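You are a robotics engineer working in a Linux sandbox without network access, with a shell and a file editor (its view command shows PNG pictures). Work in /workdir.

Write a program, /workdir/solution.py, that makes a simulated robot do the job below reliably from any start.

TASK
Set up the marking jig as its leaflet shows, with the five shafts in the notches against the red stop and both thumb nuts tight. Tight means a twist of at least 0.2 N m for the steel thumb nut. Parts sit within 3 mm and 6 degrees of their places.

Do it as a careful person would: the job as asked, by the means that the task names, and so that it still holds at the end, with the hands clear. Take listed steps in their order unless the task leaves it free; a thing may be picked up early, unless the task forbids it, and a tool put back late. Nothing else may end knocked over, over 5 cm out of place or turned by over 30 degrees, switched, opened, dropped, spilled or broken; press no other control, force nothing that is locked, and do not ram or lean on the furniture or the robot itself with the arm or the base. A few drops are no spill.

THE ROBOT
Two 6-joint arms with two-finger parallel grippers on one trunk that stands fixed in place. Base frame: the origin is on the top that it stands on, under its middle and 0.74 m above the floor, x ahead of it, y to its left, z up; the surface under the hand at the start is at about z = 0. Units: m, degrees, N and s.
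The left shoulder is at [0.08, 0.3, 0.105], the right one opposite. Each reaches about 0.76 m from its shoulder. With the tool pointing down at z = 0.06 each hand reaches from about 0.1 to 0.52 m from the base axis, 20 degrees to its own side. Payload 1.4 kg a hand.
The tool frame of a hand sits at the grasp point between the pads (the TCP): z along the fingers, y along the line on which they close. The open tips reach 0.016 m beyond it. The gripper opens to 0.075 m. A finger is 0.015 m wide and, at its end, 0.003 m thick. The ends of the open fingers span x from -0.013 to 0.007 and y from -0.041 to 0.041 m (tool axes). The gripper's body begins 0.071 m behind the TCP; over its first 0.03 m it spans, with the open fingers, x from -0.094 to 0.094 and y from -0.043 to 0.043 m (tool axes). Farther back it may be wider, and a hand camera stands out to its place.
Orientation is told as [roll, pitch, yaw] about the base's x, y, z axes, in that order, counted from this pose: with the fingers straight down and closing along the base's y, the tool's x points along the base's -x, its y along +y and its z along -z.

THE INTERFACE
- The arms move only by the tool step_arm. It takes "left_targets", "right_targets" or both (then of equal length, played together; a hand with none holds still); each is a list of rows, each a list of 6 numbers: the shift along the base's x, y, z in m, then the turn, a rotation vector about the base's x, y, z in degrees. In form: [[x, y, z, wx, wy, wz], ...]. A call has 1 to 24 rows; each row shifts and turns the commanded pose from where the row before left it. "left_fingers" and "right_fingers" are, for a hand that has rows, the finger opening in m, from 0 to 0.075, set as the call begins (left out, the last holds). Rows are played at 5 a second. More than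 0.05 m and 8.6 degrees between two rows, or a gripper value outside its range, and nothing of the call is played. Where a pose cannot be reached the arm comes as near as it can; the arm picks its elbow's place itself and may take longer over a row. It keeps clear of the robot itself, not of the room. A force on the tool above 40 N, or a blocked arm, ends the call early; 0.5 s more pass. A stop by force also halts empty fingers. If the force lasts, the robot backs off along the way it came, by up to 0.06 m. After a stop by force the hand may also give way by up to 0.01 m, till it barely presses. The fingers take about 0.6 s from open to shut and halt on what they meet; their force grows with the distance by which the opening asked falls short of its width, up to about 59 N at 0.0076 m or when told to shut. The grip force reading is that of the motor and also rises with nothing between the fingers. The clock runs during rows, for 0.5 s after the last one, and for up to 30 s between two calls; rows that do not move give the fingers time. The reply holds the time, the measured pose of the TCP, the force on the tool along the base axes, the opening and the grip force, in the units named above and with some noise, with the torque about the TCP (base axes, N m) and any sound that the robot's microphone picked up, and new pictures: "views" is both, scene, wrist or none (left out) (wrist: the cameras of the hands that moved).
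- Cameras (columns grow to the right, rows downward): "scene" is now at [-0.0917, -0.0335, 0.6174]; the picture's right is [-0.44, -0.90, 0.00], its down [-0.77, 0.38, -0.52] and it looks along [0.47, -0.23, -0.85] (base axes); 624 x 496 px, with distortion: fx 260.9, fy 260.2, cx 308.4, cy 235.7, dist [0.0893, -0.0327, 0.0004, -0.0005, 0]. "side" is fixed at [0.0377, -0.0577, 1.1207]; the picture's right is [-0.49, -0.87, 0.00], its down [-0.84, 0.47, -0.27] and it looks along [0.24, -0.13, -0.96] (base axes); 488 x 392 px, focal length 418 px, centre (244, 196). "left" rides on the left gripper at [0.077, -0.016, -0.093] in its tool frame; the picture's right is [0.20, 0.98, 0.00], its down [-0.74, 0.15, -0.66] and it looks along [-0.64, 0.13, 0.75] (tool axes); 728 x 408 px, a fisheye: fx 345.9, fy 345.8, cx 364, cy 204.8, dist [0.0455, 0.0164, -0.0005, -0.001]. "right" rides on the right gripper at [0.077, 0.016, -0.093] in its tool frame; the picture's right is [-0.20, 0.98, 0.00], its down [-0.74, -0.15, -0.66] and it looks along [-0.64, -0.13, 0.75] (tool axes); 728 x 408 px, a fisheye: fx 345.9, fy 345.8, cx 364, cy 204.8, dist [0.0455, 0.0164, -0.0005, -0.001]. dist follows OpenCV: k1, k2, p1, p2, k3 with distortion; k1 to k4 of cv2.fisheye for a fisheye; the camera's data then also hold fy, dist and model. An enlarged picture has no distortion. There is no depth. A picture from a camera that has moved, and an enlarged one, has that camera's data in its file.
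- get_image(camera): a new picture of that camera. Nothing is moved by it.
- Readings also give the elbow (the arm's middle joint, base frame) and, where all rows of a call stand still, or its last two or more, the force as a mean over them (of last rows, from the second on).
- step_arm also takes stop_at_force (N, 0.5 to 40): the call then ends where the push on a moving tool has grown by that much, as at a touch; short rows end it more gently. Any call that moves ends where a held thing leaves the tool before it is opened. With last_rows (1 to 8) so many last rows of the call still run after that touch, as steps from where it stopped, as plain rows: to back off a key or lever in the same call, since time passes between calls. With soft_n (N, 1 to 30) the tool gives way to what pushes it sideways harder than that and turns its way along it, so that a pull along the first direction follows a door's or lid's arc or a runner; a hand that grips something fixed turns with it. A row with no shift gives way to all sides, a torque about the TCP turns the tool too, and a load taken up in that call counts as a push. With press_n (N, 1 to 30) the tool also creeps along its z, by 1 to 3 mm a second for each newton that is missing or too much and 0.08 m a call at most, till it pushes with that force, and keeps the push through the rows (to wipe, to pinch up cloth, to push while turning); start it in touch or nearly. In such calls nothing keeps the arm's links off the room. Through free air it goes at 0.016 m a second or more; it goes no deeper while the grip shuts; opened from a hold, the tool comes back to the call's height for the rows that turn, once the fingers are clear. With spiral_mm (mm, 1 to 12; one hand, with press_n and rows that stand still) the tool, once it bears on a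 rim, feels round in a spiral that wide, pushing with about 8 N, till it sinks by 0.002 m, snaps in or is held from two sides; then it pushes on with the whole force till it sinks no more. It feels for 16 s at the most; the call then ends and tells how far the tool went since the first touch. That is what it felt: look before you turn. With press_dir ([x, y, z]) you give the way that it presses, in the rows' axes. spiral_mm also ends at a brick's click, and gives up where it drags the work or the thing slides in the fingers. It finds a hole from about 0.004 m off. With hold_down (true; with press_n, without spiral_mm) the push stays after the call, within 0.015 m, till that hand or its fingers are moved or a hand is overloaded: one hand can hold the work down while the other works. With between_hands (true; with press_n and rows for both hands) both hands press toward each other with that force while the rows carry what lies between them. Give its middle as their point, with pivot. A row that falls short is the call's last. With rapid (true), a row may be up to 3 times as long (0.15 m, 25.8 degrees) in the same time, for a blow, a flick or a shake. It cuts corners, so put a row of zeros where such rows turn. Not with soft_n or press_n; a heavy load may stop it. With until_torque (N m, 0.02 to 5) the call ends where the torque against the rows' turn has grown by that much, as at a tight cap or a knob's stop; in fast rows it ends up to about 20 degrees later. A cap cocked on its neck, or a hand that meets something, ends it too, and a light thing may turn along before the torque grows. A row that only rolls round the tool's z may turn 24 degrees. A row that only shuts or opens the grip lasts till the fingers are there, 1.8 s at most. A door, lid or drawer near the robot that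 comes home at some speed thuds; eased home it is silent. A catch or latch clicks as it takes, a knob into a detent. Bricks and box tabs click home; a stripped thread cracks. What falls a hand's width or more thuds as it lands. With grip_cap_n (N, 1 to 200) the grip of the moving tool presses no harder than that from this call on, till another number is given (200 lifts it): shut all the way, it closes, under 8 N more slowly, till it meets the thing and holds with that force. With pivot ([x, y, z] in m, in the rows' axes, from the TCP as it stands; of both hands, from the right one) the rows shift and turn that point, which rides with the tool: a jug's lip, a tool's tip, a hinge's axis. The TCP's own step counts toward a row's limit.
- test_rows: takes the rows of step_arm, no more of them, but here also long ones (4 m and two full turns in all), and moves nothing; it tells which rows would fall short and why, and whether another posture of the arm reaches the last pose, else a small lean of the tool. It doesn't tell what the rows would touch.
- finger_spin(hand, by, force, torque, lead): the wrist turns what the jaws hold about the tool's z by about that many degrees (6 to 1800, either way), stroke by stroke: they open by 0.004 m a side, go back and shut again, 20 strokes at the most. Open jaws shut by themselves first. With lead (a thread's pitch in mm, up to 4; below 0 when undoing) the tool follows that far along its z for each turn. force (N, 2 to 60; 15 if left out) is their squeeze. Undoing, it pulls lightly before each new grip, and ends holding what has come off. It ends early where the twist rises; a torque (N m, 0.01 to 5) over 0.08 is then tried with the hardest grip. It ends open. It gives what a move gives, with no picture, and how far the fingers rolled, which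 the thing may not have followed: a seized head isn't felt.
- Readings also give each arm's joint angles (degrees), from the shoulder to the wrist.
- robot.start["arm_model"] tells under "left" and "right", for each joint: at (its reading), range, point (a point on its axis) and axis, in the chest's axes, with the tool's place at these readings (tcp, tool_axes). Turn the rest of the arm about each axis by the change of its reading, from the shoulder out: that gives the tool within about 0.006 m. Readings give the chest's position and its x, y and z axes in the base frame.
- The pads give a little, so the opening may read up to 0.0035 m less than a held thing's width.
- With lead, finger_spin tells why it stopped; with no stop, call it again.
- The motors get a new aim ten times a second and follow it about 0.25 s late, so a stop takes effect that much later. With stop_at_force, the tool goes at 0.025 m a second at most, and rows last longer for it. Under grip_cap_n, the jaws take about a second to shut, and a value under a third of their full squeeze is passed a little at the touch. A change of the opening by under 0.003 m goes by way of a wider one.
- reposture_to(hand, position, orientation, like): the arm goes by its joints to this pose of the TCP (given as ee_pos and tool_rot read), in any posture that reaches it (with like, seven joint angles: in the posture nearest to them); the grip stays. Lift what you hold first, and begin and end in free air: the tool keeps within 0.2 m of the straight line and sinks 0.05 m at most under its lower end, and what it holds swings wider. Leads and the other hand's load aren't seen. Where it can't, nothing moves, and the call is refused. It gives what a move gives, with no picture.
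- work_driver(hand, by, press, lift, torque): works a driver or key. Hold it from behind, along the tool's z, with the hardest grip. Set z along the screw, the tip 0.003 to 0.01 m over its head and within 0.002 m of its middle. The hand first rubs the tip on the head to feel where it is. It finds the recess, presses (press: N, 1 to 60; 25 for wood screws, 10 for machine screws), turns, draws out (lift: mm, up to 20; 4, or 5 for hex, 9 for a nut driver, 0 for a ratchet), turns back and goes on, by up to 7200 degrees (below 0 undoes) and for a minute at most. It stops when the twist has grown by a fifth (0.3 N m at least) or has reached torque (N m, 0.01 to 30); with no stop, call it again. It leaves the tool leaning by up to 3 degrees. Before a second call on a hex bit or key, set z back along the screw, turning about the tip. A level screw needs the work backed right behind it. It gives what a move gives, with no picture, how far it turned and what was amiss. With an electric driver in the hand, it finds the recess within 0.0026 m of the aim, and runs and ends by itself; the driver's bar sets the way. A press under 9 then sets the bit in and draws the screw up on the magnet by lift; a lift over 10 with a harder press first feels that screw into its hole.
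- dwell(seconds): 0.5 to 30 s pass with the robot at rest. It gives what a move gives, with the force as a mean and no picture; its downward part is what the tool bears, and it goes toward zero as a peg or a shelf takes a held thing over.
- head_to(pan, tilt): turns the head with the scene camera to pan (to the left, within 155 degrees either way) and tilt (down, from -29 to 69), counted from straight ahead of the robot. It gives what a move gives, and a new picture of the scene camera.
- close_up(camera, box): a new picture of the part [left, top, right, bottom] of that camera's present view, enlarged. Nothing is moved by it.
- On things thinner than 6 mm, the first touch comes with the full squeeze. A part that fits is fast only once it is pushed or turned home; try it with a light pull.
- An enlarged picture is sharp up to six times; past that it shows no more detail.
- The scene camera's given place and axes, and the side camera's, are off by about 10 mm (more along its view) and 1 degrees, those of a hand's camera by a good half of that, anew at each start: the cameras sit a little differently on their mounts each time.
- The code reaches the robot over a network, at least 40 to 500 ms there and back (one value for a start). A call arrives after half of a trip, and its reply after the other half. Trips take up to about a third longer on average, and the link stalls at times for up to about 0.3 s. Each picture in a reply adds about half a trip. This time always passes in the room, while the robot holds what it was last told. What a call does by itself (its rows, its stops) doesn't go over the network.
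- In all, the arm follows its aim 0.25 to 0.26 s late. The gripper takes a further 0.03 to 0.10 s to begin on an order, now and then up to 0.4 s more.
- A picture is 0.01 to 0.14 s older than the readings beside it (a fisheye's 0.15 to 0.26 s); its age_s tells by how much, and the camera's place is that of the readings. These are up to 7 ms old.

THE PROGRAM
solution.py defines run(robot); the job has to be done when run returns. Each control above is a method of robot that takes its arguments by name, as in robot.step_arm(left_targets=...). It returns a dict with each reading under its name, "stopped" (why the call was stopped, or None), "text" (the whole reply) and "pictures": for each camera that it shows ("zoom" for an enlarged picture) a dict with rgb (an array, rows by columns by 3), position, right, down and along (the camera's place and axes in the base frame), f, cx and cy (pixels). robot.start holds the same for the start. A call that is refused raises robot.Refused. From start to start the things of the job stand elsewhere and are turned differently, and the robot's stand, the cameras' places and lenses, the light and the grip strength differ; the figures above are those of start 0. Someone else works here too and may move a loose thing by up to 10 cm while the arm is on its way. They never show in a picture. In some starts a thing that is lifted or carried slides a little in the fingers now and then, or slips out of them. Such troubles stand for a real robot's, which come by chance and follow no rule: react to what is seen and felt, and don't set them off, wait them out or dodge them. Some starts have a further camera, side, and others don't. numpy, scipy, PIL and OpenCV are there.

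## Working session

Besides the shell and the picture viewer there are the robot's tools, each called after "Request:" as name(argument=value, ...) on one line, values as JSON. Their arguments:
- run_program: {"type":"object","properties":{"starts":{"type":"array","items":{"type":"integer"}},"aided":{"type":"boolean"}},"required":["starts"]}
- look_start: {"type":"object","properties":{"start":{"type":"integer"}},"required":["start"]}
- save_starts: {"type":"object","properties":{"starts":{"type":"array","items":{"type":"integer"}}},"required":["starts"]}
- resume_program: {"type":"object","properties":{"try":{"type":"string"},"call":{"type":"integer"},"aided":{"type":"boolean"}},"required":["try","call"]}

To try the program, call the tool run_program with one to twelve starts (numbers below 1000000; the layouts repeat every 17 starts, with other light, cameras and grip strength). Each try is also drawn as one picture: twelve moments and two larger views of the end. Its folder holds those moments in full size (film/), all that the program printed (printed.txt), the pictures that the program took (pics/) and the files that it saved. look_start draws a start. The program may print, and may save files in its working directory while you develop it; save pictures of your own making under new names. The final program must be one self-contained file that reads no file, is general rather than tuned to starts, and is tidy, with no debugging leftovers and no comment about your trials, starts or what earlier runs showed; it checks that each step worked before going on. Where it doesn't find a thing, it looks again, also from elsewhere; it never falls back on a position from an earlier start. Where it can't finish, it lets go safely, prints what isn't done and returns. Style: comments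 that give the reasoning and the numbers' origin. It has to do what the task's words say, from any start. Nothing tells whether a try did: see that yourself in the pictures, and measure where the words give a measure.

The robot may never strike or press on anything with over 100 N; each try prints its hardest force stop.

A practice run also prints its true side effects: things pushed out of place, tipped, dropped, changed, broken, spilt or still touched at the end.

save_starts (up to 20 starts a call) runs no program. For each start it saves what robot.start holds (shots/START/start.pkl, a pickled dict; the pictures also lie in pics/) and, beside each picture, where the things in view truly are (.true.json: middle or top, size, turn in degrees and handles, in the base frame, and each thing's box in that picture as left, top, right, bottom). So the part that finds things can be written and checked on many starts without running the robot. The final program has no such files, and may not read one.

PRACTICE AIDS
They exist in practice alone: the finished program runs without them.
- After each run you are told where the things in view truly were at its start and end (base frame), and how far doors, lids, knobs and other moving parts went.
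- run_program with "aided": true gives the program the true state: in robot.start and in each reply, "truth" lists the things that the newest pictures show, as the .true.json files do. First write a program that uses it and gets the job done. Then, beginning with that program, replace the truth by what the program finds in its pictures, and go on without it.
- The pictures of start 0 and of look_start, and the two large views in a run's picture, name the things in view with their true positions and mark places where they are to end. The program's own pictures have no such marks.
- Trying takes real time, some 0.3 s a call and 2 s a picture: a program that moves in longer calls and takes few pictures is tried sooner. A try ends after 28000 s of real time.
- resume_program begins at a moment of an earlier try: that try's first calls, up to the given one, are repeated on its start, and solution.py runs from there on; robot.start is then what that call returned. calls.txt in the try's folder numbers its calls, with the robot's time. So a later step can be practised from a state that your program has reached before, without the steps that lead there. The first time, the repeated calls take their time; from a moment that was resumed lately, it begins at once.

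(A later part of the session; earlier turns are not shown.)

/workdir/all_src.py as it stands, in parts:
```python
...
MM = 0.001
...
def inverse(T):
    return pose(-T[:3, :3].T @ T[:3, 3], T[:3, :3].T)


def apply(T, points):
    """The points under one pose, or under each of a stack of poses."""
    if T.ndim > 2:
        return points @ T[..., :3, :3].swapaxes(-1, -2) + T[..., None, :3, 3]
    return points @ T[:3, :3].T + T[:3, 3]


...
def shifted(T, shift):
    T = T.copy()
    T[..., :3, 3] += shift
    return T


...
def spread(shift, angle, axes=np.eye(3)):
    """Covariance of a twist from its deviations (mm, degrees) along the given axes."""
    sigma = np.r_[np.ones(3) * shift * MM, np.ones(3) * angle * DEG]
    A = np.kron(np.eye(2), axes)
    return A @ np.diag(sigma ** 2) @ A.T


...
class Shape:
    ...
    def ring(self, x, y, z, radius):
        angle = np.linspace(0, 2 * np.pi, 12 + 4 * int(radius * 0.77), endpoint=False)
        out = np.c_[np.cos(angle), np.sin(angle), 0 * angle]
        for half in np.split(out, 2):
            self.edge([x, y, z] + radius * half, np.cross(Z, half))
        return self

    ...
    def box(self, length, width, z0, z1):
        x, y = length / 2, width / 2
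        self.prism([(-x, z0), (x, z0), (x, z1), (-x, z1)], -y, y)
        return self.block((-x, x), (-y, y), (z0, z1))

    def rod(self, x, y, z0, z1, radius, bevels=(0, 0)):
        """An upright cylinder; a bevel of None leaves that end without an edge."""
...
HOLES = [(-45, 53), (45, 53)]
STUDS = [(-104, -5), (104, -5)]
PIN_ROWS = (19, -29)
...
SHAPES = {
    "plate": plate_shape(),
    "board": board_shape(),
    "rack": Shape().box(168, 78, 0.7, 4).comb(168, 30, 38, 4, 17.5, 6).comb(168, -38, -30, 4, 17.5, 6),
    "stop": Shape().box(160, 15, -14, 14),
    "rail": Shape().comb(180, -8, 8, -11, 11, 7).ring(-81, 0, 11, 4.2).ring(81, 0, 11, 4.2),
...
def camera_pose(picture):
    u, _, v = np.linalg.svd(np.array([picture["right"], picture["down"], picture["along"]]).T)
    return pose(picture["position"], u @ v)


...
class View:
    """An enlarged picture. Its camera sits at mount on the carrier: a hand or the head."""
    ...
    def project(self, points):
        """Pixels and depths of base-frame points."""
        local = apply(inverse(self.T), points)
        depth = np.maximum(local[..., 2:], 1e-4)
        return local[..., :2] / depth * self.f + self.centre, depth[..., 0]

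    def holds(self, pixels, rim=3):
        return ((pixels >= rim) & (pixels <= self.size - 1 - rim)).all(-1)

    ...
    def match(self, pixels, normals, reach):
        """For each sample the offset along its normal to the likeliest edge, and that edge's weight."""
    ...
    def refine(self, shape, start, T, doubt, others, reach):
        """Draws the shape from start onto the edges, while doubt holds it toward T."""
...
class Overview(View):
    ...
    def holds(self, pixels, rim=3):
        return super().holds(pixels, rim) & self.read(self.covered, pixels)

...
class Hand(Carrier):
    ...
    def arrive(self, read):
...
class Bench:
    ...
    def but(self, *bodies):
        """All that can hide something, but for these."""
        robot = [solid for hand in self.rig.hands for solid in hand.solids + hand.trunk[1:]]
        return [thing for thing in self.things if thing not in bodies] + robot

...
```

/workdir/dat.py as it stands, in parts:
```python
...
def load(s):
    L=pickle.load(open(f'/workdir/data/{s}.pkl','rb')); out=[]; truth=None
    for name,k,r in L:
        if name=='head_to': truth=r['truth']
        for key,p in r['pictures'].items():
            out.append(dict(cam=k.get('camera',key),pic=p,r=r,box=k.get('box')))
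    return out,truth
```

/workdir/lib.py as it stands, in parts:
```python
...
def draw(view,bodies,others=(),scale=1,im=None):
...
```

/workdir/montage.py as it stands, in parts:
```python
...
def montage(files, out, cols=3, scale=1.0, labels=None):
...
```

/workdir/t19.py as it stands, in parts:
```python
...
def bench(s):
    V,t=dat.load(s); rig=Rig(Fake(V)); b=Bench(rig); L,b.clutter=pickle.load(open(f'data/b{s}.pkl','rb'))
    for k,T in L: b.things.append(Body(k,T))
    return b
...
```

```bash
cd /workdir && cat devrun.py sol_main.py lib.py ed.py lg.sh; ls runs runs/011_start0 | head -60; ls data
```

```text
import sys,os,time,pickle,traceback
sys.path.insert(0,'/workdir')
import lib
from lib import *
LOG=open('log.txt','w',buffering=1)
G={'n':0,'pic':0,'clock':0,'job':None,'view':None,'truth':None,'drawn':[]}
def log(*a): print(f"[{G['n']} {G['clock']:.0f}s]",*a,file=LOG)
def fmt(v,p=1): return '['+' '.join(f'{x:.{p}f}' for x in np.ravel(v))+']'
class Spy:
    def __init__(s,robot): s._r=robot; s.start=robot.start; s.Refused=robot.Refused
    def __getattr__(s,name):
        f=getattr(s._r,name)
        def g(**k):
            r=f(**k); G['n']+=1; G['clock']=r.get('clock',G['clock']) or G['clock']
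            if r.get('truth'): G['truth']=r['truth']
            if name!='close_up':
                hs=[h for h in('left','right') if h+'_targets' in k or k.get('hand')==h]
                t=name+' '+' '.join(f"{a}={b}" for a,b in k.items() if not a.endswith('targets'))
                for h in hs:
                    if h+'_targets' in k:
                        R=np.array(k[h+'_targets']); t+=f" {h[0]}{len(R)}{fmt(R.sum(0)*[1e3,1e3,1e3,1,1,1])}"
                    t+=f" ->{fmt(np.array(r[h+'_ee_pos'])*1e3)}{fmt(r[h+'_tool_rot'])} F{fmt(r[h+'_ft_force'],0)} M{fmt(r[h+'_ft_torque'],2)} w{r[h+'_grip_width']*1e3:.1f}"
                if r.get('stopped'): t+=' STOPPED '+str(r['stopped'])
                extra=[l for l in r.get('text','').split('\n') if l.strip() and not l.startswith(('left','right','clock','chest','head pan'))]
                log('  .',t,' | '.join(extra)[:400])
            return r
        return g
def wrap(cls,name,before=None,after=None):
    f=getattr(cls,name)
    def g(self,*a,**k):
        if before: before(self,*a,**k)
        r=f(self,*a,**k)
        if after: after(r,self,*a,**k)
        return r
    setattr(cls,name,g)
_sight=Bench.sight
def sight(self,view,body,*a,**k):
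    T=body.T; L=inverse(view.carrier.T)@T; d=np.sqrt(np.diag(self.belief.between(body,view.carrier)))*U
    seen=_sight(self,view,body,*a,**k); G['view']=view; G['drawn'].append((body,Body(body.kind,seen.T),view.carrier.T@L@inverse(T)))
    G['drawn'][-1][1].T=view.carrier.T@L@inverse(T)@seen.T
    if type(view) is View or seen.support<.6: log(f"    see {body.kind}{'*' if isinstance(body.parent,Hand) else ''} s{seen.support:.2f} n{seen.count} z{seen.surprise:.1f} off{fmt(twist_to(T,seen.T)*U)} sd{fmt(d)}>{fmt(np.sqrt(np.diag(seen.doubt))*U)}")
    return seen
Bench.sight=sight
_look=Job.look
def look(self,hand,*a,**k):
    G['drawn']=[]; t0=time.process_time()
    try: return _look(self,hand,*a,**k)
    finally:
        v=G['view']
        if v is not None and type(v) is View:
            bodies={b:(b if b in self.bench.things else s) for b,s,_ in G['drawn']}
            im=draw(v,list(bodies.values()),self.bench.but(*bodies)); cv2.imwrite(f"k{G['n']:04d}.jpg",im,[1,88])
        G['view']=None
        t=f"  look cpu{time.process_time()-t0:.1f} tool{fmt(hand.T[:3,3]*1e3)}"
        if hand.held: t+=f" held{fmt(hand.held.local[:3,3]*1e3)} z{fmt(hand.held.local[:3,2],2)}"
        log(t+truth_text(self,hand.held or (a[0] if a else None)))
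Job.look=look
def truth_text(job,part):
    if part is None or not job.bench.all('plate'): return ''
    rel=inverse(job.plate.T)@part.T; t=f" {part.kind}@plate{fmt(rel[:3,3]*1e3)} x{fmt(rel[:3,0],3)} z{fmt(rel[:3,2],3)}"
    tr=G['truth'] or []; P=[x for x in tr if x['name']=='jig plate']; C=[x for x in tr if KIND.get(x['name'])==part.kind]
    if P: G['plate']=P[0]
    if C and 'plate' in G:
        c=min(C,key=lambda x:np.linalg.norm(np.array(x['centre'])-part.at)); Tp=truth_body(G['plate']).T
        if Tp[:3,0]@job.plate.T[:3,0]<0: Tp=Tp@turned(2,np.pi)
        t+=f" TRUE{fmt(apply(inverse(Tp),np.array(c['centre']))*1e3)} tilt{c['tilt']}"
    return t
def save(job,tag):
    r=job.rig.robot; job.rig.robot=None
    class P(pickle.Pickler):
        def persistent_id(s,o):
            if isinstance(o,Shape): return [k for k,v in SHAPES.items() if v is o][0]
    with open(f"state{G['n']}.pkl",'wb') as f: P(f).dump(job)
    job.rig.robot=r; log('SAVED',tag)
def load(path,robot):
    class Q(pickle.Unpickler):
        def persistent_load(s,k): return SHAPES[k]
    job=Q(open(path,'rb')).load(); job.rig.robot=robot; G['n']=int(path.split('state')[-1][:-4]); return job
def tiltof(T): return round(np.degrees(np.arccos(np.clip(-T[2,2],-1,1))))
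def on_leg(job,leg,*a):
    save(job,'leg'); log(f"LEG {leg.part.kind} {leg.hand.name} cost{leg.cost:.1f} last={leg.last} from{fmt(leg.part.at*1e3,0)} tilt{tiltof(leg.part.T@leg.grip)} to{fmt(leg.goal[:3,3]*1e3,0)} tilt{tiltof(leg.goal@leg.grip)} grip{fmt(leg.grip[:3,3]*1e3,0)} cpu{time.process_time():.0f}")
wrap(Job,'carry_out',on_leg)
for n in ('pick','insert','set_down','release','survey','recover','tighten'):
    if hasattr(Job,n): wrap(Job,n,(lambda n:lambda *a,**k:log(n.upper()))(n))
def on_chart(r,b,view):
    rgb=view.rgb; view.rgb=rgb.clip(0,255).astype('u1'); im=draw(view,b.things,b.but(*b.things)); view.rgb=rgb
    cv2.imwrite(f"s{G['n']:04d}.jpg",im,[1,85]); log('THINGS',' '.join(f"{t.kind}{fmt(t.at*1e3,0)}" for t in b.things))
wrap(Bench,'chart',None,on_chart)
wrap(Hand,'calibrate',None,lambda r,h:log('CAL',h.name,r,fmt(twist_to(h.nominal,h.mount)*U)))
_init=Trouble.__init__
def tinit(s,*a): log('TROUBLE',*a); Exception.__init__(s,*a)
Trouble.__init__=tinit
import sys; sys.path.insert(0,'/workdir')
from devrun import *
def run(robot):
    job=Job(Spy(robot))
    try:
        job.begin()
        for step in STEPS[:-1]:
            for seat in step: job.fill(seat)
        save(job,'end')
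    except Exception:
        log(traceback.format_exc()); print(traceback.format_exc()[-600:])
import glob
def source(upto='z'):
    return ''.join(open(f).read() for f in sorted(glob.glob('/workdir/src/*.py')) if f.split('/')[-1][0]<=upto)
_s=source()
try:
    if open('/workdir/all_src.py').read()!=_s: open('/workdir/all_src.py','w').write(_s)
except OSError: pass
exec(compile(_s,'/workdir/all_src.py','exec'))
np.set_printoptions(suppress=True,linewidth=200,precision=2)
U=np.array([1e3]*3+[180/np.pi]*3)
def read_pose(r,h): return pose(r[h+'_ee_pos'],Rotation.from_euler('xyz',r[h+'_tool_rot'],degrees=True).as_matrix())@DOWN
def draw(view,bodies,others=(),scale=1,im=None):
    im=view.rgb[:,:,::-1].copy(); im=(255*(im/255.)**0.75).astype('u1')
    im=cv2.resize(im,None,fx=scale,fy=scale,interpolation=cv2.INTER_CUBIC)
    for b in bodies:
        _,px,n,_=view.samples(b.shape,b.T,[o for o in [*bodies,*others] if o is not b])
        if not len(px): continue
        o,w=view.match(px,n,2)
        for p,oo,ww in zip(px,o,w):
            q=(p+0.5)*scale-0.5
            cv2.circle(im,(int(round(q[0]*8)),int(round(q[1]*8))),6,(0,255,0) if abs(oo)<1.2 and ww>.4 else (0,0,255),-1,cv2.LINE_AA,3)
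    return im
KIND={'jig plate':'plate','locating dowel':'dowel','brass sleeve':'sleeve','notched rail':'rail','red stop':'stop','clamp bar':'bar','steel shaft':'shaft','steel thumb nut':'nut','peg board':'board'}
def truth_body(t):
    k=KIND[t['name']]; c=np.array(t['centre'],float); R=turn(Z*t['yaw']*DEG)
    if k in('plate','board'): c[2]=0
    else: c[2]=np.mean(t['foot_top_z']) if not t['tilt'] else c[2]
    if k=='shaft': R=R@turn(X*-90*DEG)
    if k=='nut' and t['tilt']==180: R=turn(X*np.pi)
    return Body(k,pose(c,R))
def sub(p,*pairs):
    p='/workdir/'+p; s=open(p).read()
    for a,b in zip(pairs[::2],pairs[1::2]):
        assert s.count(a)==1,(p,a,s.count(a)); s=s.replace(a,b)
    open(p,'w').write(s)
def cut(p,a,b,new):
    p='/workdir/'+p; s=open(p).read(); assert s.count(a)==1,(a,s.count(a)); i=s.index(a); j=s.index(b,i) if b else len(s)
    open(p,'w').write(s[:i]+new+s[j:])
#!/bin/bash
# lg.sh run from to : log lines by call number
awk -v a=$2 -v b=$3 '{n=substr($1,2)+0; if(n>=a&&n<=b)print}' /workdir/runs/$1/log.txt | sed -e 's/ sd\[[^>]*>.*//' -e 's/step_arm //' -e 's/ M\[[^]]*\]//' -e 's/ x\[[^]]*\]//' -e 's/ cpu[0-9.]*//' -e 's/000000[0-9]*//' | grep -v "${4:-@@@}" | cut -c1-${5:-210}
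runs:
002_start1
003_start0
004_start0
004_start18
004_start2
004_start3
005_start0
005_start1
005_start10
005_start11
005_start2
005_start3
005_start4
005_start5
005_start6
005_start7
005_start8
005_start9
006_start12
006_start13
006_start14
006_start15
006_start16
007_start0
007_start7
008_start0
009_start0
010_start0
011_start0
011_start12
011_start7

runs/011_start0:
calls.txt
film
film.png
k0023.jpg
k0025.jpg
k0032.jpg
k0034.jpg
k0036.jpg
k0041.jpg
k0044.jpg
k0047.jpg
k0049.jpg
k0057.jpg
k0060.jpg
k0062.jpg
k0069.jpg
k0072.jpg
k0074.jpg
k0076.jpg
k0082.jpg
k0085.jpg
k0087.jpg
k0093.jpg
k0096.jpg
k0099.jpg
k0101.jpg
0.pkl
1.pkl
10.pkl
11.pkl
12.pkl
13.pkl
14.pkl
15.pkl
16.pkl
2.pkl
3.pkl
4.pkl
5.pkl
6.pkl
7.pkl
8.pkl
9.pkl
b0.pkl
b1.pkl
b10.pkl
b11.pkl
b12.pkl
b13.pkl
b14.pkl
b15.pkl
b16.pkl
b2.pkl
b3.pkl
b4.pkl
b5.pkl
b6.pkl
b7.pkl
b8.pkl
b9.pkl
```

View /workdir/runs/011_start0/film.png

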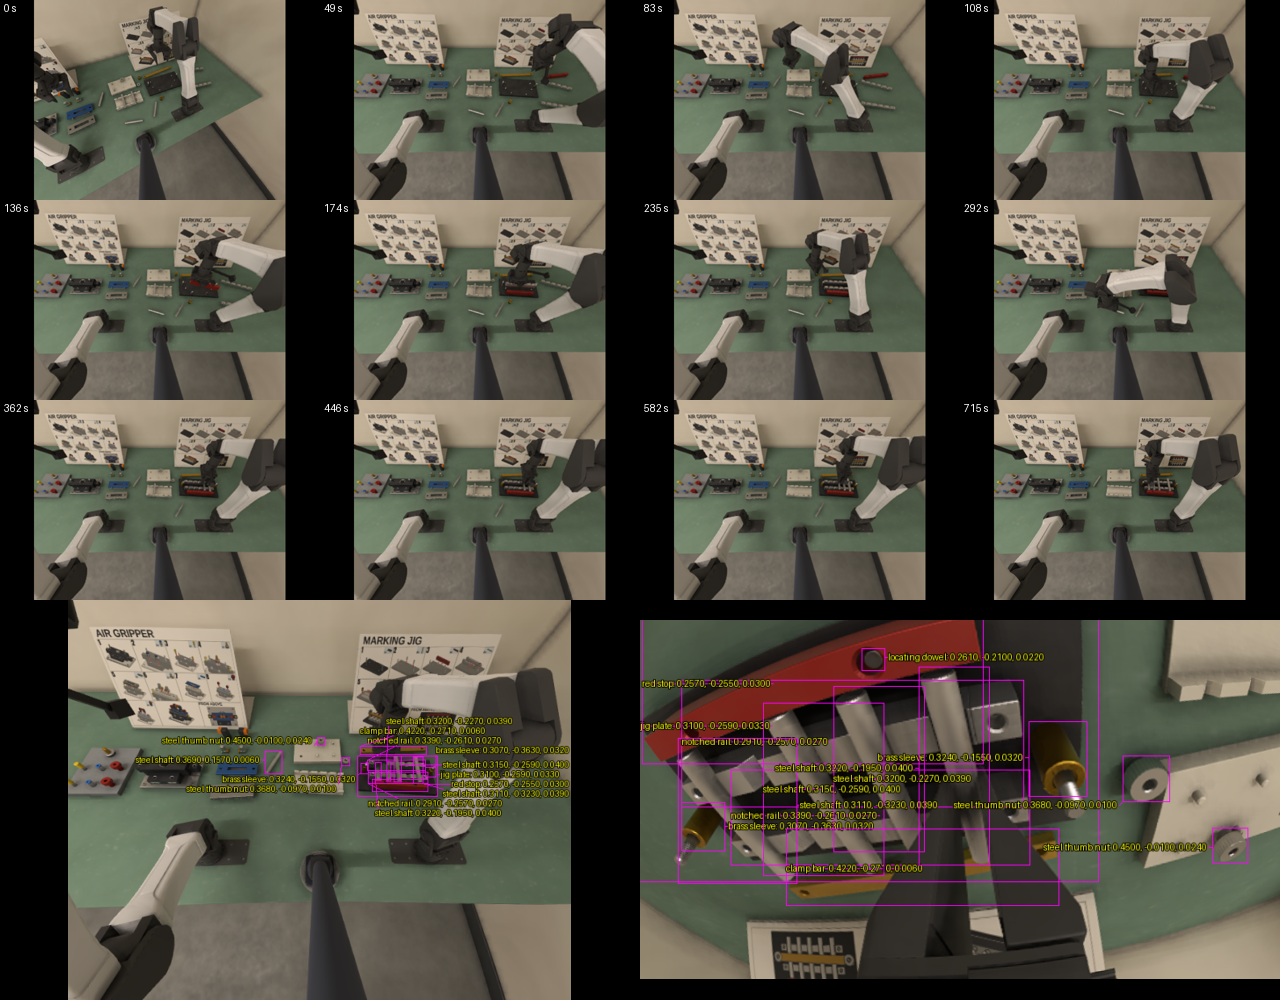

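```bash
cd /workdir && ls runs/011_start0 runs/011_start0/pics | tr '\n' ' ' | cut -c1-3500; echo; cat runs/011_start0/printed.txt | head -60; cat montage.py
```

```text
runs/011_start0: calls.txt film film.png k0023.jpg k0025.jpg k0032.jpg k0034.jpg k0036.jpg k0041.jpg k0044.jpg k0047.jpg k0049.jpg k0057.jpg k0060.jpg k0062.jpg k0069.jpg k0072.jpg k0074.jpg k0076.jpg k0082.jpg k0085.jpg k0087.jpg k0093.jpg k0096.jpg k0099.jpg k0101.jpg k0106.jpg k0109.jpg k0111.jpg k0117.jpg k0120.jpg k0123.jpg k0125.jpg k0132.jpg k0135.jpg k0137.jpg k0142.jpg k0145.jpg k0147.jpg k0149.jpg k0155.jpg k0157.jpg k0159.jpg k0165.jpg k0168.jpg k0170.jpg k0172.jpg k0176.jpg k0178.jpg k0180.jpg k0186.jpg k0189.jpg k0191.jpg k0193.jpg k0197.jpg k0199.jpg k0201.jpg k0209.jpg k0212.jpg k0214.jpg k0216.jpg k0221.jpg k0223.jpg k0225.jpg k0230.jpg k0233.jpg k0235.jpg k0237.jpg k0243.jpg k0245.jpg k0247.jpg k0253.jpg k0256.jpg k0258.jpg k0260.jpg k0265.jpg k0267.jpg k0269.jpg k0273.jpg k0276.jpg k0278.jpg k0280.jpg k0286.jpg k0288.jpg k0290.jpg k0296.jpg k0299.jpg k0301.jpg k0303.jpg k0310.jpg k0312.jpg k0314.jpg k0319.jpg k0322.jpg k0324.jpg k0326.jpg k0330.jpg k0332.jpg k0334.jpg k0339.jpg k0342.jpg k0344.jpg k0346.jpg k0352.jpg k0354.jpg k0356.jpg k0362.jpg k0365.jpg k0367.jpg k0369.jpg k0373.jpg k0375.jpg k0377.jpg k0384.jpg k0387.jpg k0389.jpg k0391.jpg k0396.jpg k0398.jpg k0400.jpg k0405.jpg k0408.jpg k0410.jpg k0412.jpg k0417.jpg k0419.jpg k0421.jpg k0429.jpg k0432.jpg k0434.jpg k0436.jpg k0442.jpg k0444.jpg k0446.jpg k0453.jpg k0456.jpg k0459.jpg k0461.jpg k0465.jpg k0468.jpg k0470.jpg k0474.jpg k0477.jpg k0479.jpg k0481.jpg k0486.jpg k0488.jpg k0490.jpg k0495.jpg k0498.jpg k0500.jpg k0502.jpg k0506.jpg k0508.jpg k0510.jpg k0515.jpg k0518.jpg k0520.jpg k0522.jpg k0528.jpg k0530.jpg k0532.jpg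 k0540.jpg k0543.jpg k0545.jpg k0547.jpg k0552.jpg k0554.jpg k0556.jpg k0560.jpg log.txt pics printed.txt s0020.jpg solution.py state120.pkl state145.pkl state168.pkl state189.pkl state20.pkl state212.pkl state233.pkl state256.pkl state276.pkl state299.pkl state322.pkl state342.pkl state365.pkl state387.pkl state408.pkl state432.pkl state44.pkl state456.pkl state477.pkl state498.pkl state518.pkl state543.pkl state72.pkl state96.pkl  runs/011_start0/pics: 000_left.json 000_left.png 000_right.json 000_right.png 000_scene.json 000_scene.png 000_side.json 000_side.png 004_zoom.json 004_zoom.png 006_zoom.json 006_zoom.png 008_zoom.json 008_zoom.png 011_zoom.json 011_zoom.png 012_scene.json 012_scene.png 013_zoom.json 013_zoom.png 014_zoom.json 014_zoom.png 015_zoom.json 015_zoom.png 016_zoom.json 016_zoom.png 017_zoom.json 017_zoom.png 018_zoom.json 018_zoom.png 019_zoom.json 019_zoom.png 020_zoom.json 020_zoom.png 021_zoom.json 021_zoom.png 022_zoom.json 022_zoom.png 026_zoom.json 026_zoom.png 029_zoom.json 029_zoom.png 037_zoom.json 037_zoom.png 040_zoom.json 040_zoom.png 042_zoom.json 042_zoom.png 048_zoom.json 048_zoom.png 051_zoom.json 051_zoom.png 055_zoom.json 055_zoom.png 057_zoom.json 057_zoom.png 067_zoom.json 067_zoom.png 071_zoom.json 071_zoom.png 073_zoom.json 073_zoom.png 081_zoom.json 081_zoom.png 085_zoom.json 085_zoom.png 088_zoom.json 088_zoom.png 090_zoom.json 090_zoom.png 097_zoom.json 097_zoom.png 101_zoom.json 101_zoom.png 103_zoom.json 103_zoom.png 110_zoom.json 110_zoom.png 113_zoom.json 113_zoom.png 117_zoom.json 117_zoom.png 119_zoom.json 119_zoom.png 125_zoom.json 125_zoom.png 128_zoom.json 128_zoom.png 131_zoom.json 131_zoom.png 137_zoom.json 137_zoom.png 141_zoom.json 141_zoom.png 145_zoom.json 145_zoom.png 147_zoom.json 147_zoom.png 154_zoom.json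 154_zoom.png 158_zoom.json 158_zoom.png 160_zoom.json 160_zoom.png 1

vrun.py", line 32, in g
    r=f(self,*a,**k)
  File "/workdir/all_src.py", line 1729, in carry_out
    self.insert(leg, seat)
    ~~~~~~~~~~~^^^^^^^^^^^
  File "/workdir/devrun.py", line 32, in g
    r=f(self,*a,**k)
  File "/workdir/all_src.py", line 1682, in insert
    self.look(hand, plate)
    ~~~~~~~~~^^^^^^^^^^^^^
  File "/workdir/devrun.py", line 47, in look
    try: return _look(self,hand,*a,**k)
                ~~~~~^^^^^^^^^^^^^^^^^^
  File "/workdir/all_src.py", line 1610, in look
    raise Trouble(f"the {target.kind} is not where it was")
lib.Trouble: the plate is not where it was

import sys, cv2, numpy as np
def montage(files, out, cols=3, scale=1.0, labels=None):
    ims=[cv2.imread(f) if isinstance(f,str) else f for f in files]
    h=max(i.shape[0] for i in ims); w=max(i.shape[1] for i in ims)
    rows=(len(ims)+cols-1)//cols
    M=np.zeros((rows*h,cols*w,3),np.uint8)
    for k,i in enumerate(ims):
        r,c=divmod(k,cols); i=i.copy()
        if labels: cv2.putText(i,str(labels[k]),(4,18),cv2.FONT_HERSHEY_SIMPLEX,0.6,(0,255,255),2)
        M[r*h:r*h+i.shape[0],c*w:c*w+i.shape[1]]=i
    if scale!=1: M=cv2.resize(M,None,fx=scale,fy=scale,interpolation=cv2.INTER_AREA if scale<1 else cv2.INTER_CUBIC)
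    cv2.imwrite(out,M)
if __name__=='__main__':
    montage(sys.argv[4:],sys.argv[1],int(sys.argv[2]),float(sys.argv[3]),labels=[f.split('/')[-1][:-4] for f in sys.argv[4:]])
```

```bash
cd /workdir && python3 montage.py v/m1.png 2 1.0 runs/011_start0/k0034.jpg runs/011_start0/k0036.jpg runs/011_start0/k0060.jpg runs/011_start0/k0180.jpg; python3 -c "
import cv2; print(cv2.imread('v/m1.png').shape)"; cat shots/0/pics/000_side.true.json | head -c 2500; ./lg.sh 011_start0 20 72 '  \. '
```

```text
(1456, 1456, 3)
{"time_s": 0.0, "things": [{"name": "jig plate", "centre": [0.31, -0.259, 0.033], "size": [0.244, 0.134, 0.066], "yaw": 85.0, "tilt": 0, "foot_top_z": [0.0, 0.066], "box": [212, 155, 300, 229]}, {"name": "locating dowel", "centre": [0.392, 0.063, 0.021], "size": [0.008, 0.008, 0.034], "yaw": -90.0, "tilt": 0, "foot_top_z": [0.004, 0.038]}, {"name": "brass sleeve", "centre": [0.2, -0.19, 0.016], "size": [0.018, 0.018, 0.031], "yaw": -47.0, "tilt": 0, "foot_top_z": [0.0, 0.031], "box": [257, 231, 264, 240]}, {"name": "notched rail", "centre": [0.176, -0.466, 0.011], "size": [0.18, 0.016, 0.022], "yaw": -101.0, "tilt": 0, "foot_top_z": [0.0, 0.022], "box": [330, 182, 385, 205]}, {"name": "locating dowel", "centre": [0.448, 0.063, 0.021], "size": [0.008, 0.008, 0.034], "yaw": -90.0, "tilt": 0, "foot_top_z": [0.004, 0.038]}, {"name": "brass sleeve", "centre": [0.423, -0.124, 0.016], "size": [0.018, 0.018, 0.031], "yaw": 50.0, "tilt": 0, "foot_top_z": [0.0, 0.031], "box": [196, 173, 204, 182]}, {"name": "notched rail", "centre": [0.325, -0.51, 0.011], "size": [0.18, 0.016, 0.022], "yaw": -111.0, "tilt": 0, "foot_top_z": [0.0, 0.022], "box": [305, 136, 369, 152]}, {"name": "red stop", "centre": [0.402, -0.536, 0.014], "size": [0.16, 0.015, 0.028], "yaw": -83.0, "tilt":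 0, "foot_top_z": [0.0, 0.028], "box": [313, 99, 354, 130]}, {"name": "clamp bar", "centre": [0.422, -0.271, 0.006], "size": [0.232, 0.02, 0.012], "yaw": -88.0, "tilt": 0, "foot_top_z": [0.0, 0.012], "box": [209, 135, 279, 178]}, {"name": "steel shaft", "centre": [0.369, 0.157, 0.006], "size": [0.012, 0.1, 0.012], "yaw": 67.0, "tilt": 0, "foot_top_z": [0.0, 0.012], "box": [114, 225, 119, 262]}, {"name": "steel shaft", "centre": [0.286, 0.032, 0.02], "size": [0.012, 0.1, 0.012], "yaw": -94.0, "tilt": 0, "foot_top_z": [0.014, 0.026], "box": [162, 229, 180, 265]}, {"name": "steel shaft", "centre": [0.136, 0.019, 0.006], "size": [0.012, 0.1, 0.012], "yaw": -18.0, "tilt": 0, "foot_top_z": [0.0, 0.012], "box": [183, 290, 222, 302]}, {"name": "steel shaft", "centre": [0.282, -0.032, 0.02], "size": [0.012, 0.1, 0.012], "yaw": -94.0, "tilt": 0, "foot_top_z": [0.014, 0.026], "box": [184, 219, 203, 255]}, {"name": "steel shaft", "centre": [0.153, -0.124, 0.006], "size": [0.012, 0.1, 0.012], "yaw": 58.0, "tilt": 0, "foot_top_z": [0.0, 0.012], "box": [244, 244, 251, 283]}, {"name": "steel thumb nut", "centre": [0.368, -0.097, 0.01], "size": [0.026, 0.026, 0.019], "yaw": 133.0, "tilt": 0, "foot_top_z": [0.0, 0.01[20 13s] THINGS plate[315 -267 0] board[423 -2 -0] rack[287 -8 0] leaflet[507 -339 0] leaflet[529 475 -0] bar[426 -278 6] stop[408 -542 14] rail[331 -517 11] rail[181 -475 11] shaft[156 -133 6] shaft[371 150 6]
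[20 13s] SAVED leg
[20 13s] LEG dowel right cost0.3 last=True from[395 56 21] tilt8 to[259 -308 21] tilt7 grip[-0 -0 18]
[20 13s] PICK
[23 52s]     see rack s0.72 n604 z2.6 off[-3.6 29.2 -1.0 4.5 -1.2 -0.7]
[23 52s]     see board s0.96 n282 z1.9 off[0.0 0.1 1.2 -0.1 -0.3 0.0]
[23 52s]     see shaft s0.66 n126 z2.8 off[-1.4 -0.1 2.3 0.6 0.8 0.3]
[23 52s]     see dowel s0.90 n26 z0.8 off[-0.8 0.1 0.0 -0.1 -0.8 0.0]
[23 52s]   look tool[401.7 33.6 113.9] dowel@plate[327.8 -54.8 20.7] z[-0.009 0.011 1.000] TRUE[327.9 -53.6 21.0] tilt0
[25 54s]     see rack s0.83 n688 z3.0 off[-0.7 1.0 -0.3 0.1 -0.3 0.2]
[25 54s]     see board s0.90 n275 z1.7 off[0.2 -0.1 0.1 0.1 -0.1 -0.0]
[25 54s]     see shaft s0.57 n134 z1.3 off[0.0 0.0 -0.0 0.3 0.2 0.1]
[25 54s]     see dowel s0.80 n27 z0.3 off[0.1 -0.2 -0.0 -0.0 0.0 -0.0]
[25 54s]   look tool[390.9 51.8 60.0] dowel@plate[327.6 -55.2 20.6] z[-0.008 0.009 1.000] TRUE[327.9 -53.6 21.0] tilt0
[32 62s]     see dowel* s0.56 n24 z0.8 off[-1.0 -0.2 -0.1 -0.2 -0.1 -0.0]
[32 62s]     see rack s0.83 n683 z0.9 off[0.2 -0.6 -0.4 -0.0 -0.2 -0.0]
[32 62s]     see board s0.95 n264 z2.3 off[-0.2 -0.2 -0.1 0.0 0.1 -0.0]
[32 62s]     see shaft s0.51 n119 z2.7 off[-1.3 0.1 2.1 0.4 0.8 0.1]
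[32 62s]   look tool[392.9 55.0 59.4] held[-2.7 -0.4 17.5] z[0.13 -0.01 -0.99] dowel@plate[325.9 -54.0 41.6] z[-0.002 0.004 1.000] TRUE[326.8 -52.7 42.0] tilt0
[32 62s] INSERT
[34 67s]     see dowel* s0.84 n22 z1.0 off[0.0 0.1 -0.0 0.4 0.2 -0.0]
[34 67s]     see rail s0.78 n288 z3.7 off[-3.2 -4.8 10.4 -1.5 -0.6 -0.2]
[34 67s]     see rail s0.86 n182 z0.8 off[-0.0 -0.3 -0.3 -0.0 -0.2 0.1]
[34 67s]     see plate s0.85 n570 z3.0 off[-0.6 0.6 1.6 0.2 -0.0 0.1]
[34 67s]   look tool[260.3 -305.1 71.5] held[-2.8 -0.3 17.6] z[0.13 -0.01 -0.99] dowel@plate[-43.0 49.7 52.8] z[-0.034 -0.020 0.999] TRUE[-42.5 49.5 55.0] tilt1
[36 68s]     see dowel* s0.74 n23 z0.4 off[0.0 0.0 -0.1 0.1 0.1 -0.0]
[36 68s]     see rail s0.78 n288 z2.4 off[1.0 0.4 -0.1 -0.2 -0.1 0.1]
[36 68s]     see rail s0.81 n163 z1.3 off[-0.2 0.0 0.1 -0.0 -0.1 0.1]
[36 68s]     see plate s0.82 n502 z2.4 off[-0.2 0.3 0.4 0.1 0.1 0.0]
[36 68s]   look tool[257.4 -305.0 52.9] held[-2.8 -0.3 17.7] z[0.12 -0.02 -0.99] dowel@plate[-43.6 52.3 33.9] z[-0.006 0.001 1.000] TRUE[-42.7 52.5 36.0] tilt1
[41 74s]     see dowel* s0.60 n9 z0.2 off[-0.0 0.0 -0.1 0.0 -0.1 0.0]
[41 74s]     see rail s0.78 n280 z2.0 off[0.3 0.1 -0.8 0.0 -0.1 0.0]
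[41 74s]     see rail s0.83 n150 z2.1 off[0.3 -0.2 -0.3 -0.1 -0.1 -0.1]
[41 74s]     see plate s0.81 n446 z1.6 off[0.1 0.0 0.2 0.0 -0.0 -0.0]
[41 74s]   look tool[256.6 -306.3 38.8] held[-2.8 -0.3 17.8] z[0.13 -0.02 -0.99] dowel@plate[-45.1 53.0 19.7] z[0.005 0.005 1.000] TRUE[-44.8 53.3 22.0] tilt1
[41 74s] RELEASE
[44 77s]     see rail s0.82 n285 z1.1 off[-0.7 0.3 0.6 -0.2 -0.1 0.1]
[44 77s]     see plate s0.85 n501 z1.4 off[-0.6 0.1 0.6 0.1 0.1 0.1]
[44 77s]     see rail s0.82 n189 z0.9 off[-0.0 0.1 -0.1 -0.0 -0.1 -0.0]
[44 77s]     see dowel s0.95 n28 z0.5 off[0.3 -0.1 0.2 0.2 -0.2 0.0]
[44 77s]   look tool[256.5 -304.3 65.5] dowel@plate[-45.1 52.8 19.9] z[0.002 0.009 1.000] TRUE[-44.8 53.3 22.0] tilt0
[44 77s] SAVED leg
[44 77s] LEG dowel right cost0.5 last=True from[450 56 21] tilt15 to[264 -217 22] tilt15 grip[0 1 18]
[44 77s] PICK
[47 85s]     see rack s0.77 n448 z0.4 off[0.2 -0.3 -0.2 -0.1 -0.1 0.0]
[47 85s]     see board s0.85 n333 z2.1 off[-0.5 0.0 -0.7 -0.1 0.1 0.1]
[47 85s]     see nut s0.66 n86 z0.7 off[-0.5 0.1 0.5 0.1 0.2 0.0]
[47 85s]     see dowel s0.73 n20 z0.2 off[-0.2 0.1 -0.0 -0.1 0.2 0.0]
[47 85s]   look tool[442.9 55.3 120.8] dowel@plate[331.9 -111.6 19.8] z[-0.008 -0.004 1.000] TRUE[332.8 -109.4 21.0] tilt0
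[49 87s]     see rack s0.73 n335 z2.7 off[0.9 -0.7 -0.2 -0.0 0.0 -0.0]
[49 87s]     see board s0.85 n348 z2.0 off[0.1 -0.3 0.0 0.0 0.0 -0.1]
[49 87s]     see nut s0.59 n103 z0.8 off[0.1 -0.1 0.0 0.3 -0.3 0.0]
[49 87s]     see dowel s0.80 n20 z0.4 off[-0.0 -0.3 -0.0 -0.3 0.3 0.0]
[49 87s]   look tool[454.0 59.1 65.7] dowel@plate[331.7 -111.5 19.9] z[-0.003 -0.009 1.000] TRUE[332.8 -109.4 21.0] tilt0
[57 96s]     see dowel* s0.71 n22 z1.6 off[-1.0 -0.0 0.7 -0.7 0.2 -0.1]
[57 96s]     see rack s0.73 n393 z0.3 off[0.2 0.2 0.3 -0.0 0.0 -0.0]
[57 96s]     see board s0.37 n348 z1.6 off[0.8 0.2 0.9 -0.0 -0.1 0.0]
[57 96s]     see nut s0.33 n105 z0.6 off[-0.2 -0.1 -0.1 0.0 -0.0 -0.0]
[57 96s]   look tool[448.7 54.5 63.6] held[-4.3 0.1 16.1] z[0.26 -0.02 -0.97] dowel@plate[329.8 -110.5 46.1] z[0.005 -0.010 1.000] TRUE[330.7 -108.6 48.0] tilt1
[57 96s] INSERT
[60 103s]     see dowel* s0.71 n22 z0.6 off[0.0 -0.1 0.2 -0.1 0.1 -0.0]
[60 103s]     see rack s0.83 n323 z1.2 off[-1.0 0.4 -0.4 0.0 0.1 -0.0]
[60 103s]     see bar s0.83 n207 z0.6 off[0.2 -0.1 -0.4 -0.0 0.0 -0.0]
[60 103s]     see plate s0.88 n615 z0.3 off[0.0 0.0 -0.1 0.0 -0.0 -0.0]
[60 103s]   look tool[266.8 -216.9 76.6] held[-4.3 0.1 16.0] z[0.26 -0.02 -0.97] dowel@plate[45.3 50.4 59.0] z[0.000 -0.002 1.000] TRUE[44.7 51.1 62.0] tilt1
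[62 105s]     see dowel* s0.68 n22 z0.8 off[-0.1 -0.1 -0.1 -0.3 0.6 -0.0]
[62 105s]     see rack s0.79 n258 z1.5 off[-0.6 0.4 -0.1 -0.0 -0.0 0.1]
[62 105s]     see bar s0.83 n214 z0.8 off[0.2 0.1 -0.3 0.0 -0.1 0.0]
[62 105s]     see plate s0.83 n493 z1.1 off[0.1 -0.1 0.1 -0.0 0.0 0.0]
[62 105s]   look tool[263.7 -215.9 49.3] held[-4.2 0.0 16.2] z[0.25 -0.02 -0.97] dowel@plate[45.9 53.9 31.5] z[0.010 -0.018 1.000] TRUE[45.5 54.2 35.0] tilt1
[69 113s]     see dowel* s0.68 n13 z0.6 off[0.0 -0.0 0.4 0.1 0.2 -0.0]
[69 113s]     see rack s0.73 n248 z2.2 off[0.5 -0.6 -0.4 -0.0 -0.0 -0.0]
[69 113s]     see board s0.62 n108 z1.9 off[-0.0 0.0 -0.3 -0.0 -0.0 -0.0]
[69 113s]     see plate s0.83 n483 z1.4 off[-0.1 0.0 -0.2 0.1 0.0 -0.0]
[69 113s]   look tool[264.2 -216.5 40.1] held[-4.0 0.0 15.8] z[0.24 -0.02 -0.97] dowel@plate[45.6 53.0 22.8] z[-0.007 -0.001 1.000] TRUE[45.5 53.2 26.0] tilt1
[69 113s] RELEASE
[72 116s]     see rack s0.82 n301 z0.7 off[-0.5 0.5 -0.1 0.0 -0.0 -0.0]
[72 116s]     see plate s0.84 n561 z1.1 off[-0.0 -0.2 0.2 -0.0 0.0 0.0]
[72 116s]     see bar s0.83 n233 z0.6 off[0.2 -0.1 -0.2 -0.0 -0.0 -0.0]
[72 116s]     see dowel s0.83 n31 z1.9 off[-0.6 -1.0 -0.5 -0.7 -0.3 0.0]
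[72 116s]   look tool[267.4 -216.6 68.9] dowel@plate[44.6 53.6 22.3] z[0.005 0.005 1.000] TRUE[44.5 53.1 22.0] tilt0
[72 116s] SAVED leg
[72 116s] LEG stop right cost0.1 last=True from[406 -543 14] tilt0 to[261 -262 29] tilt0 grip[1 0 5]
[72 116s] PICK
```

View /workdir/v/m1.png

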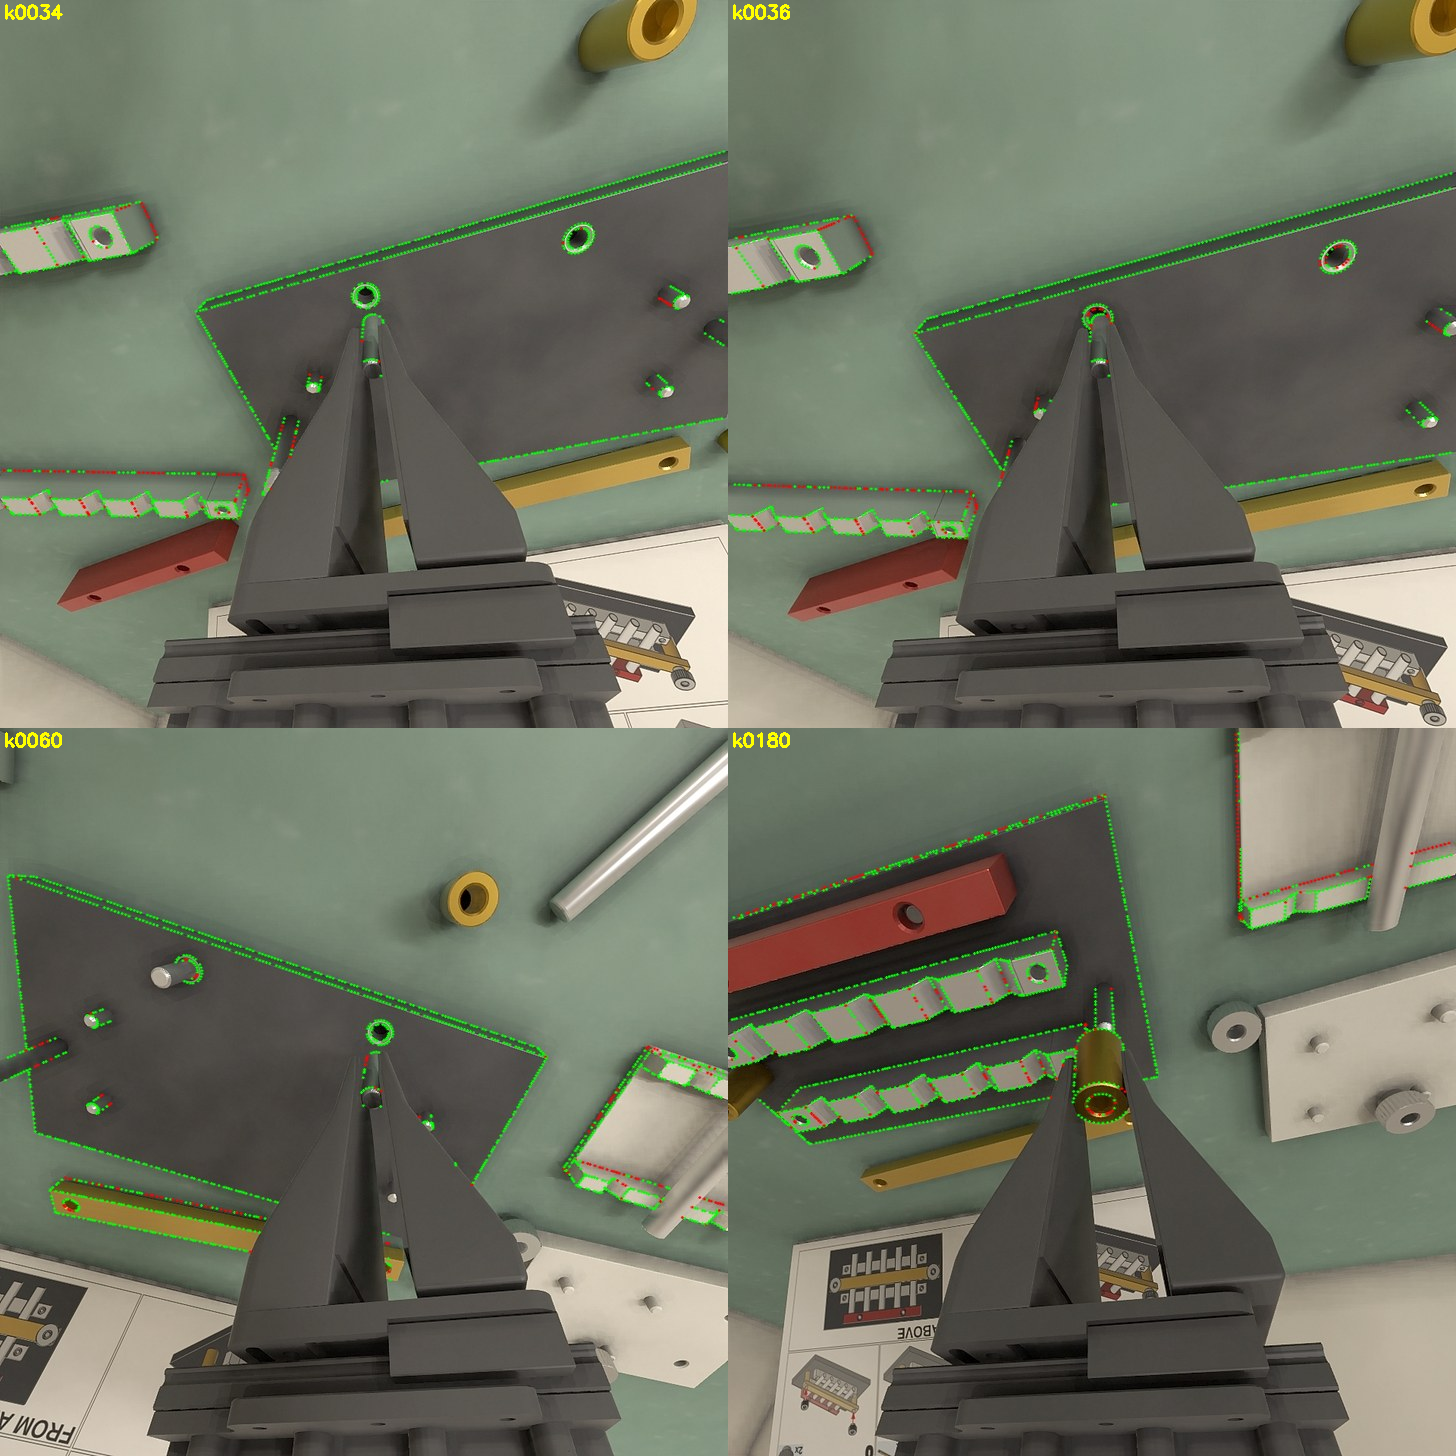

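```bash
cd /workdir && cat > rp.py <<'EOF'
"""offline helpers: recorded pictures by call number"""
import json,glob,re,pickle,os
from lib import *
def pics(run):
    d=f'/workdir/runs/{run}'; zs=sorted(glob.glob(d+'/pics/*_zoom.png'),key=lambda f:int(f.split('/')[-1].split('_')[0]))
    calls=[l for l in open(d+'/calls.txt')]
    return d,zs,calls
def loadpic(f):
    j=json.load(open(f[:-4]+'.json')); return j
EOF
head -30 runs/011_start0/calls.txt | cut -c1-200; cat runs/011_start0/pics/026_zoom.json; grep -c . runs/011_start0/calls.txt; grep "look cpu" runs/011_start0/log.txt | sed 's/.*cpu\([0-9.]*\).*/\1/' | sort -n | awk '{a[NR]=$1}END{print a[int(NR/2)],a[NR]}'; cat dat.py
```

```text
1 4.6 s step_arm
2 5.8 s step_arm
3 6.0 s close_up
4 7.9 s step_arm
5 8.0 s close_up
6 9.4 s step_arm
7 9.6 s close_up
8 11.4 s step_arm
9 11.6 s close_up
10 13.1 s head_to
11 13.4 s close_up
12 13.6 s close_up
13 13.8 s close_up
14 14.0 s close_up
15 14.3 s close_up
16 14.5 s close_up
17 14.7 s close_up
18 14.9 s close_up
19 15.1 s close_up
20 15.4 s close_up
21 48.6 s step_arm
22 52.4 s step_arm
23 52.5 s close_up
24 54.3 s step_arm
25 54.5 s close_up
26 56.0 s step_arm
27 57.4 s step_arm
28 58.5 s step_arm
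29 59.9 s step_arm
30 61.4 s step_arm
{"position": [0.3849, 0.1142, 0.2259], "right": [0.9896, 0.1428, 0.0157], "down": [0.114, -0.8463, 0.5204], "along": [0.0876, -0.5132, -0.8538], "f": 378.8, "cx": 363.9, "cy": 365.3, "age_s": 0.175}560
0.4 0.7
import pickle,numpy as np,cv2
def load(s):
    L=pickle.load(open(f'/workdir/data/{s}.pkl','rb')); out=[]; truth=None
    for name,k,r in L:
        if name=='head_to': truth=r['truth']
        for key,p in r['pictures'].items():
            out.append(dict(cam=k.get('camera',key),pic=p,r=r,box=k.get('box')))
    return out,truth
```

```bash
cd /workdir && cat > rp.py <<'EOF'
"""offline helpers: recorded pictures by call number"""
import json,glob,re,pickle,os
from lib import *
def pics(run):
    d=f'/workdir/runs/{run}'; zs=sorted(glob.glob(d+'/pics/*_zoom.png'),key=lambda f:int(f.split('/')[-1].split('_')[0]))
    calls=[int(l.split()[0]) for l in open(d+'/calls.txt') if 'close_up' in l]
    return dict(zip(calls[-len(zs):],zs))
def loadpic(f):
    j=json.load(open(f[:-4]+'.json')); j['rgb']=cv2.imread(f)[:,:,::-1].copy(); return j
def load(path,robot=None):
    class Q(pickle.Unpickler):
        def persistent_load(s,k): return SHAPES[k]
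    job=Q(open(path,'rb')).load(); job.rig.robot=robot; return job
def state(run,n):
    ns=[int(f.split('state')[-1][:-4]) for f in glob.glob(f'/workdir/runs/{run}/state*.pkl')]
    return load(f'/workdir/runs/{run}/state{max(k for k in ns if k<=n)}.pkl')
def width(run,n):
    w=None
    for l in open(f'/workdir/runs/{run}/log.txt'):
        m=re.match(r'\[(\d+) .* w([\d.]+)',l)
        if m and int(m[1])<=n: w=float(m[2])*MM
    return w
def at(job,run,n,side):
    h=job.rig.hands[side]; p=loadpic(pics(run)[n]); h.width=width(run,n)
    h.arrive(camera_pose(p)@inverse(h.nominal)); return h,View(p,h,h.mount)
EOF
cat > t22.py <<'EOF'
from rp import *
import lib
run='011_start0'
def mk(top,bot,pin,stud,sb=2):
    shape = Shape().box(244, 134, bot, top)
    for x, y in HOLES: shape.ring(x, y, top, 6).ring(x, y, top, 4.1)
    for x, y in itertools.product((-81, 81), PIN_ROWS): shape.rod(x, y, top, pin, 3, (None, 1.5))
    for x, y in STUDS: shape.rod(x, y, top, stud, 3.9, (None, sb))
    return shape
tiles=[]
for n in (44,72,96,120,145,168):
    job=state(run,n); h,v=at(job,run,n,1); P=job.plate; others=job.bench.but(P)
    T=shifted(P.T,-2*MM*Z); d=spread(2,1)
    out=[]
    for bot in (0,1,2,3,4):
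        s=v.refine(mk(16,bot,28.5,68),T,T,d,others,3); out.append(s.support)
    print(n,'bot',np.round(out,3))
    s=v.refine(mk(16,2.7,28.5,68),T,T,d,others,3)
    # crops
    im=draw(v,[],(),4)
    for p in [(104,-5,60),(-104,-5,60),(122,67,8),(-122,67,8)]:
        c=v.project(apply(s.T,np.array([p])*MM))[0][0]
        if v.holds(c,45):
            im2=im.copy()
            for z in ([62,64,66,68] if p[2]>20 else [0,2,4,16]):
                if p[2]>20: pts=np.array([(p[0]+4*np.cos(a),p[1]+4*np.sin(a),z) for a in np.arange(0,6.3,.5)])
                else: pts=np.array([(p[0]-np.sign(p[0])*a,p[1],z) for a in np.arange(0,20,2)]+[(p[0],p[1]-a,z) for a in np.arange(0,20,2)])
                if z in(62,64): continue
                for q in v.project(apply(s.T,pts*MM))[0]: cv2.circle(im2,tuple(np.rint((q+.5)*4-.5).astype(int).tolist()),1,{66:(0,0,255),68:(0,255,0),0:(0,0,255),2:(0,255,0),4:(255,0,0),16:(0,255,255)}[z],-1)
            x,y=(c*4).astype(int); tiles.append(im2[y-150:y+150,x-150:x+150])
from montage import montage
montage(tiles[:15],'v/m1.png',5)
EOF
OMP_NUM_THREADS=1 python3 t22.py
```

```text
44 bot [0.8  0.82 0.84 0.86 0.86]
72 bot [0.82 0.84 0.84 0.84 0.83]
96 bot [0.82 0.82 0.83 0.82 0.83]
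120 bot [0.84 0.84 0.84 0.84 0.84]
145 bot [0.72 0.72 0.72 0.72 0.72]
168 bot [0.74 0.74 0.74 0.74 0.75]
```

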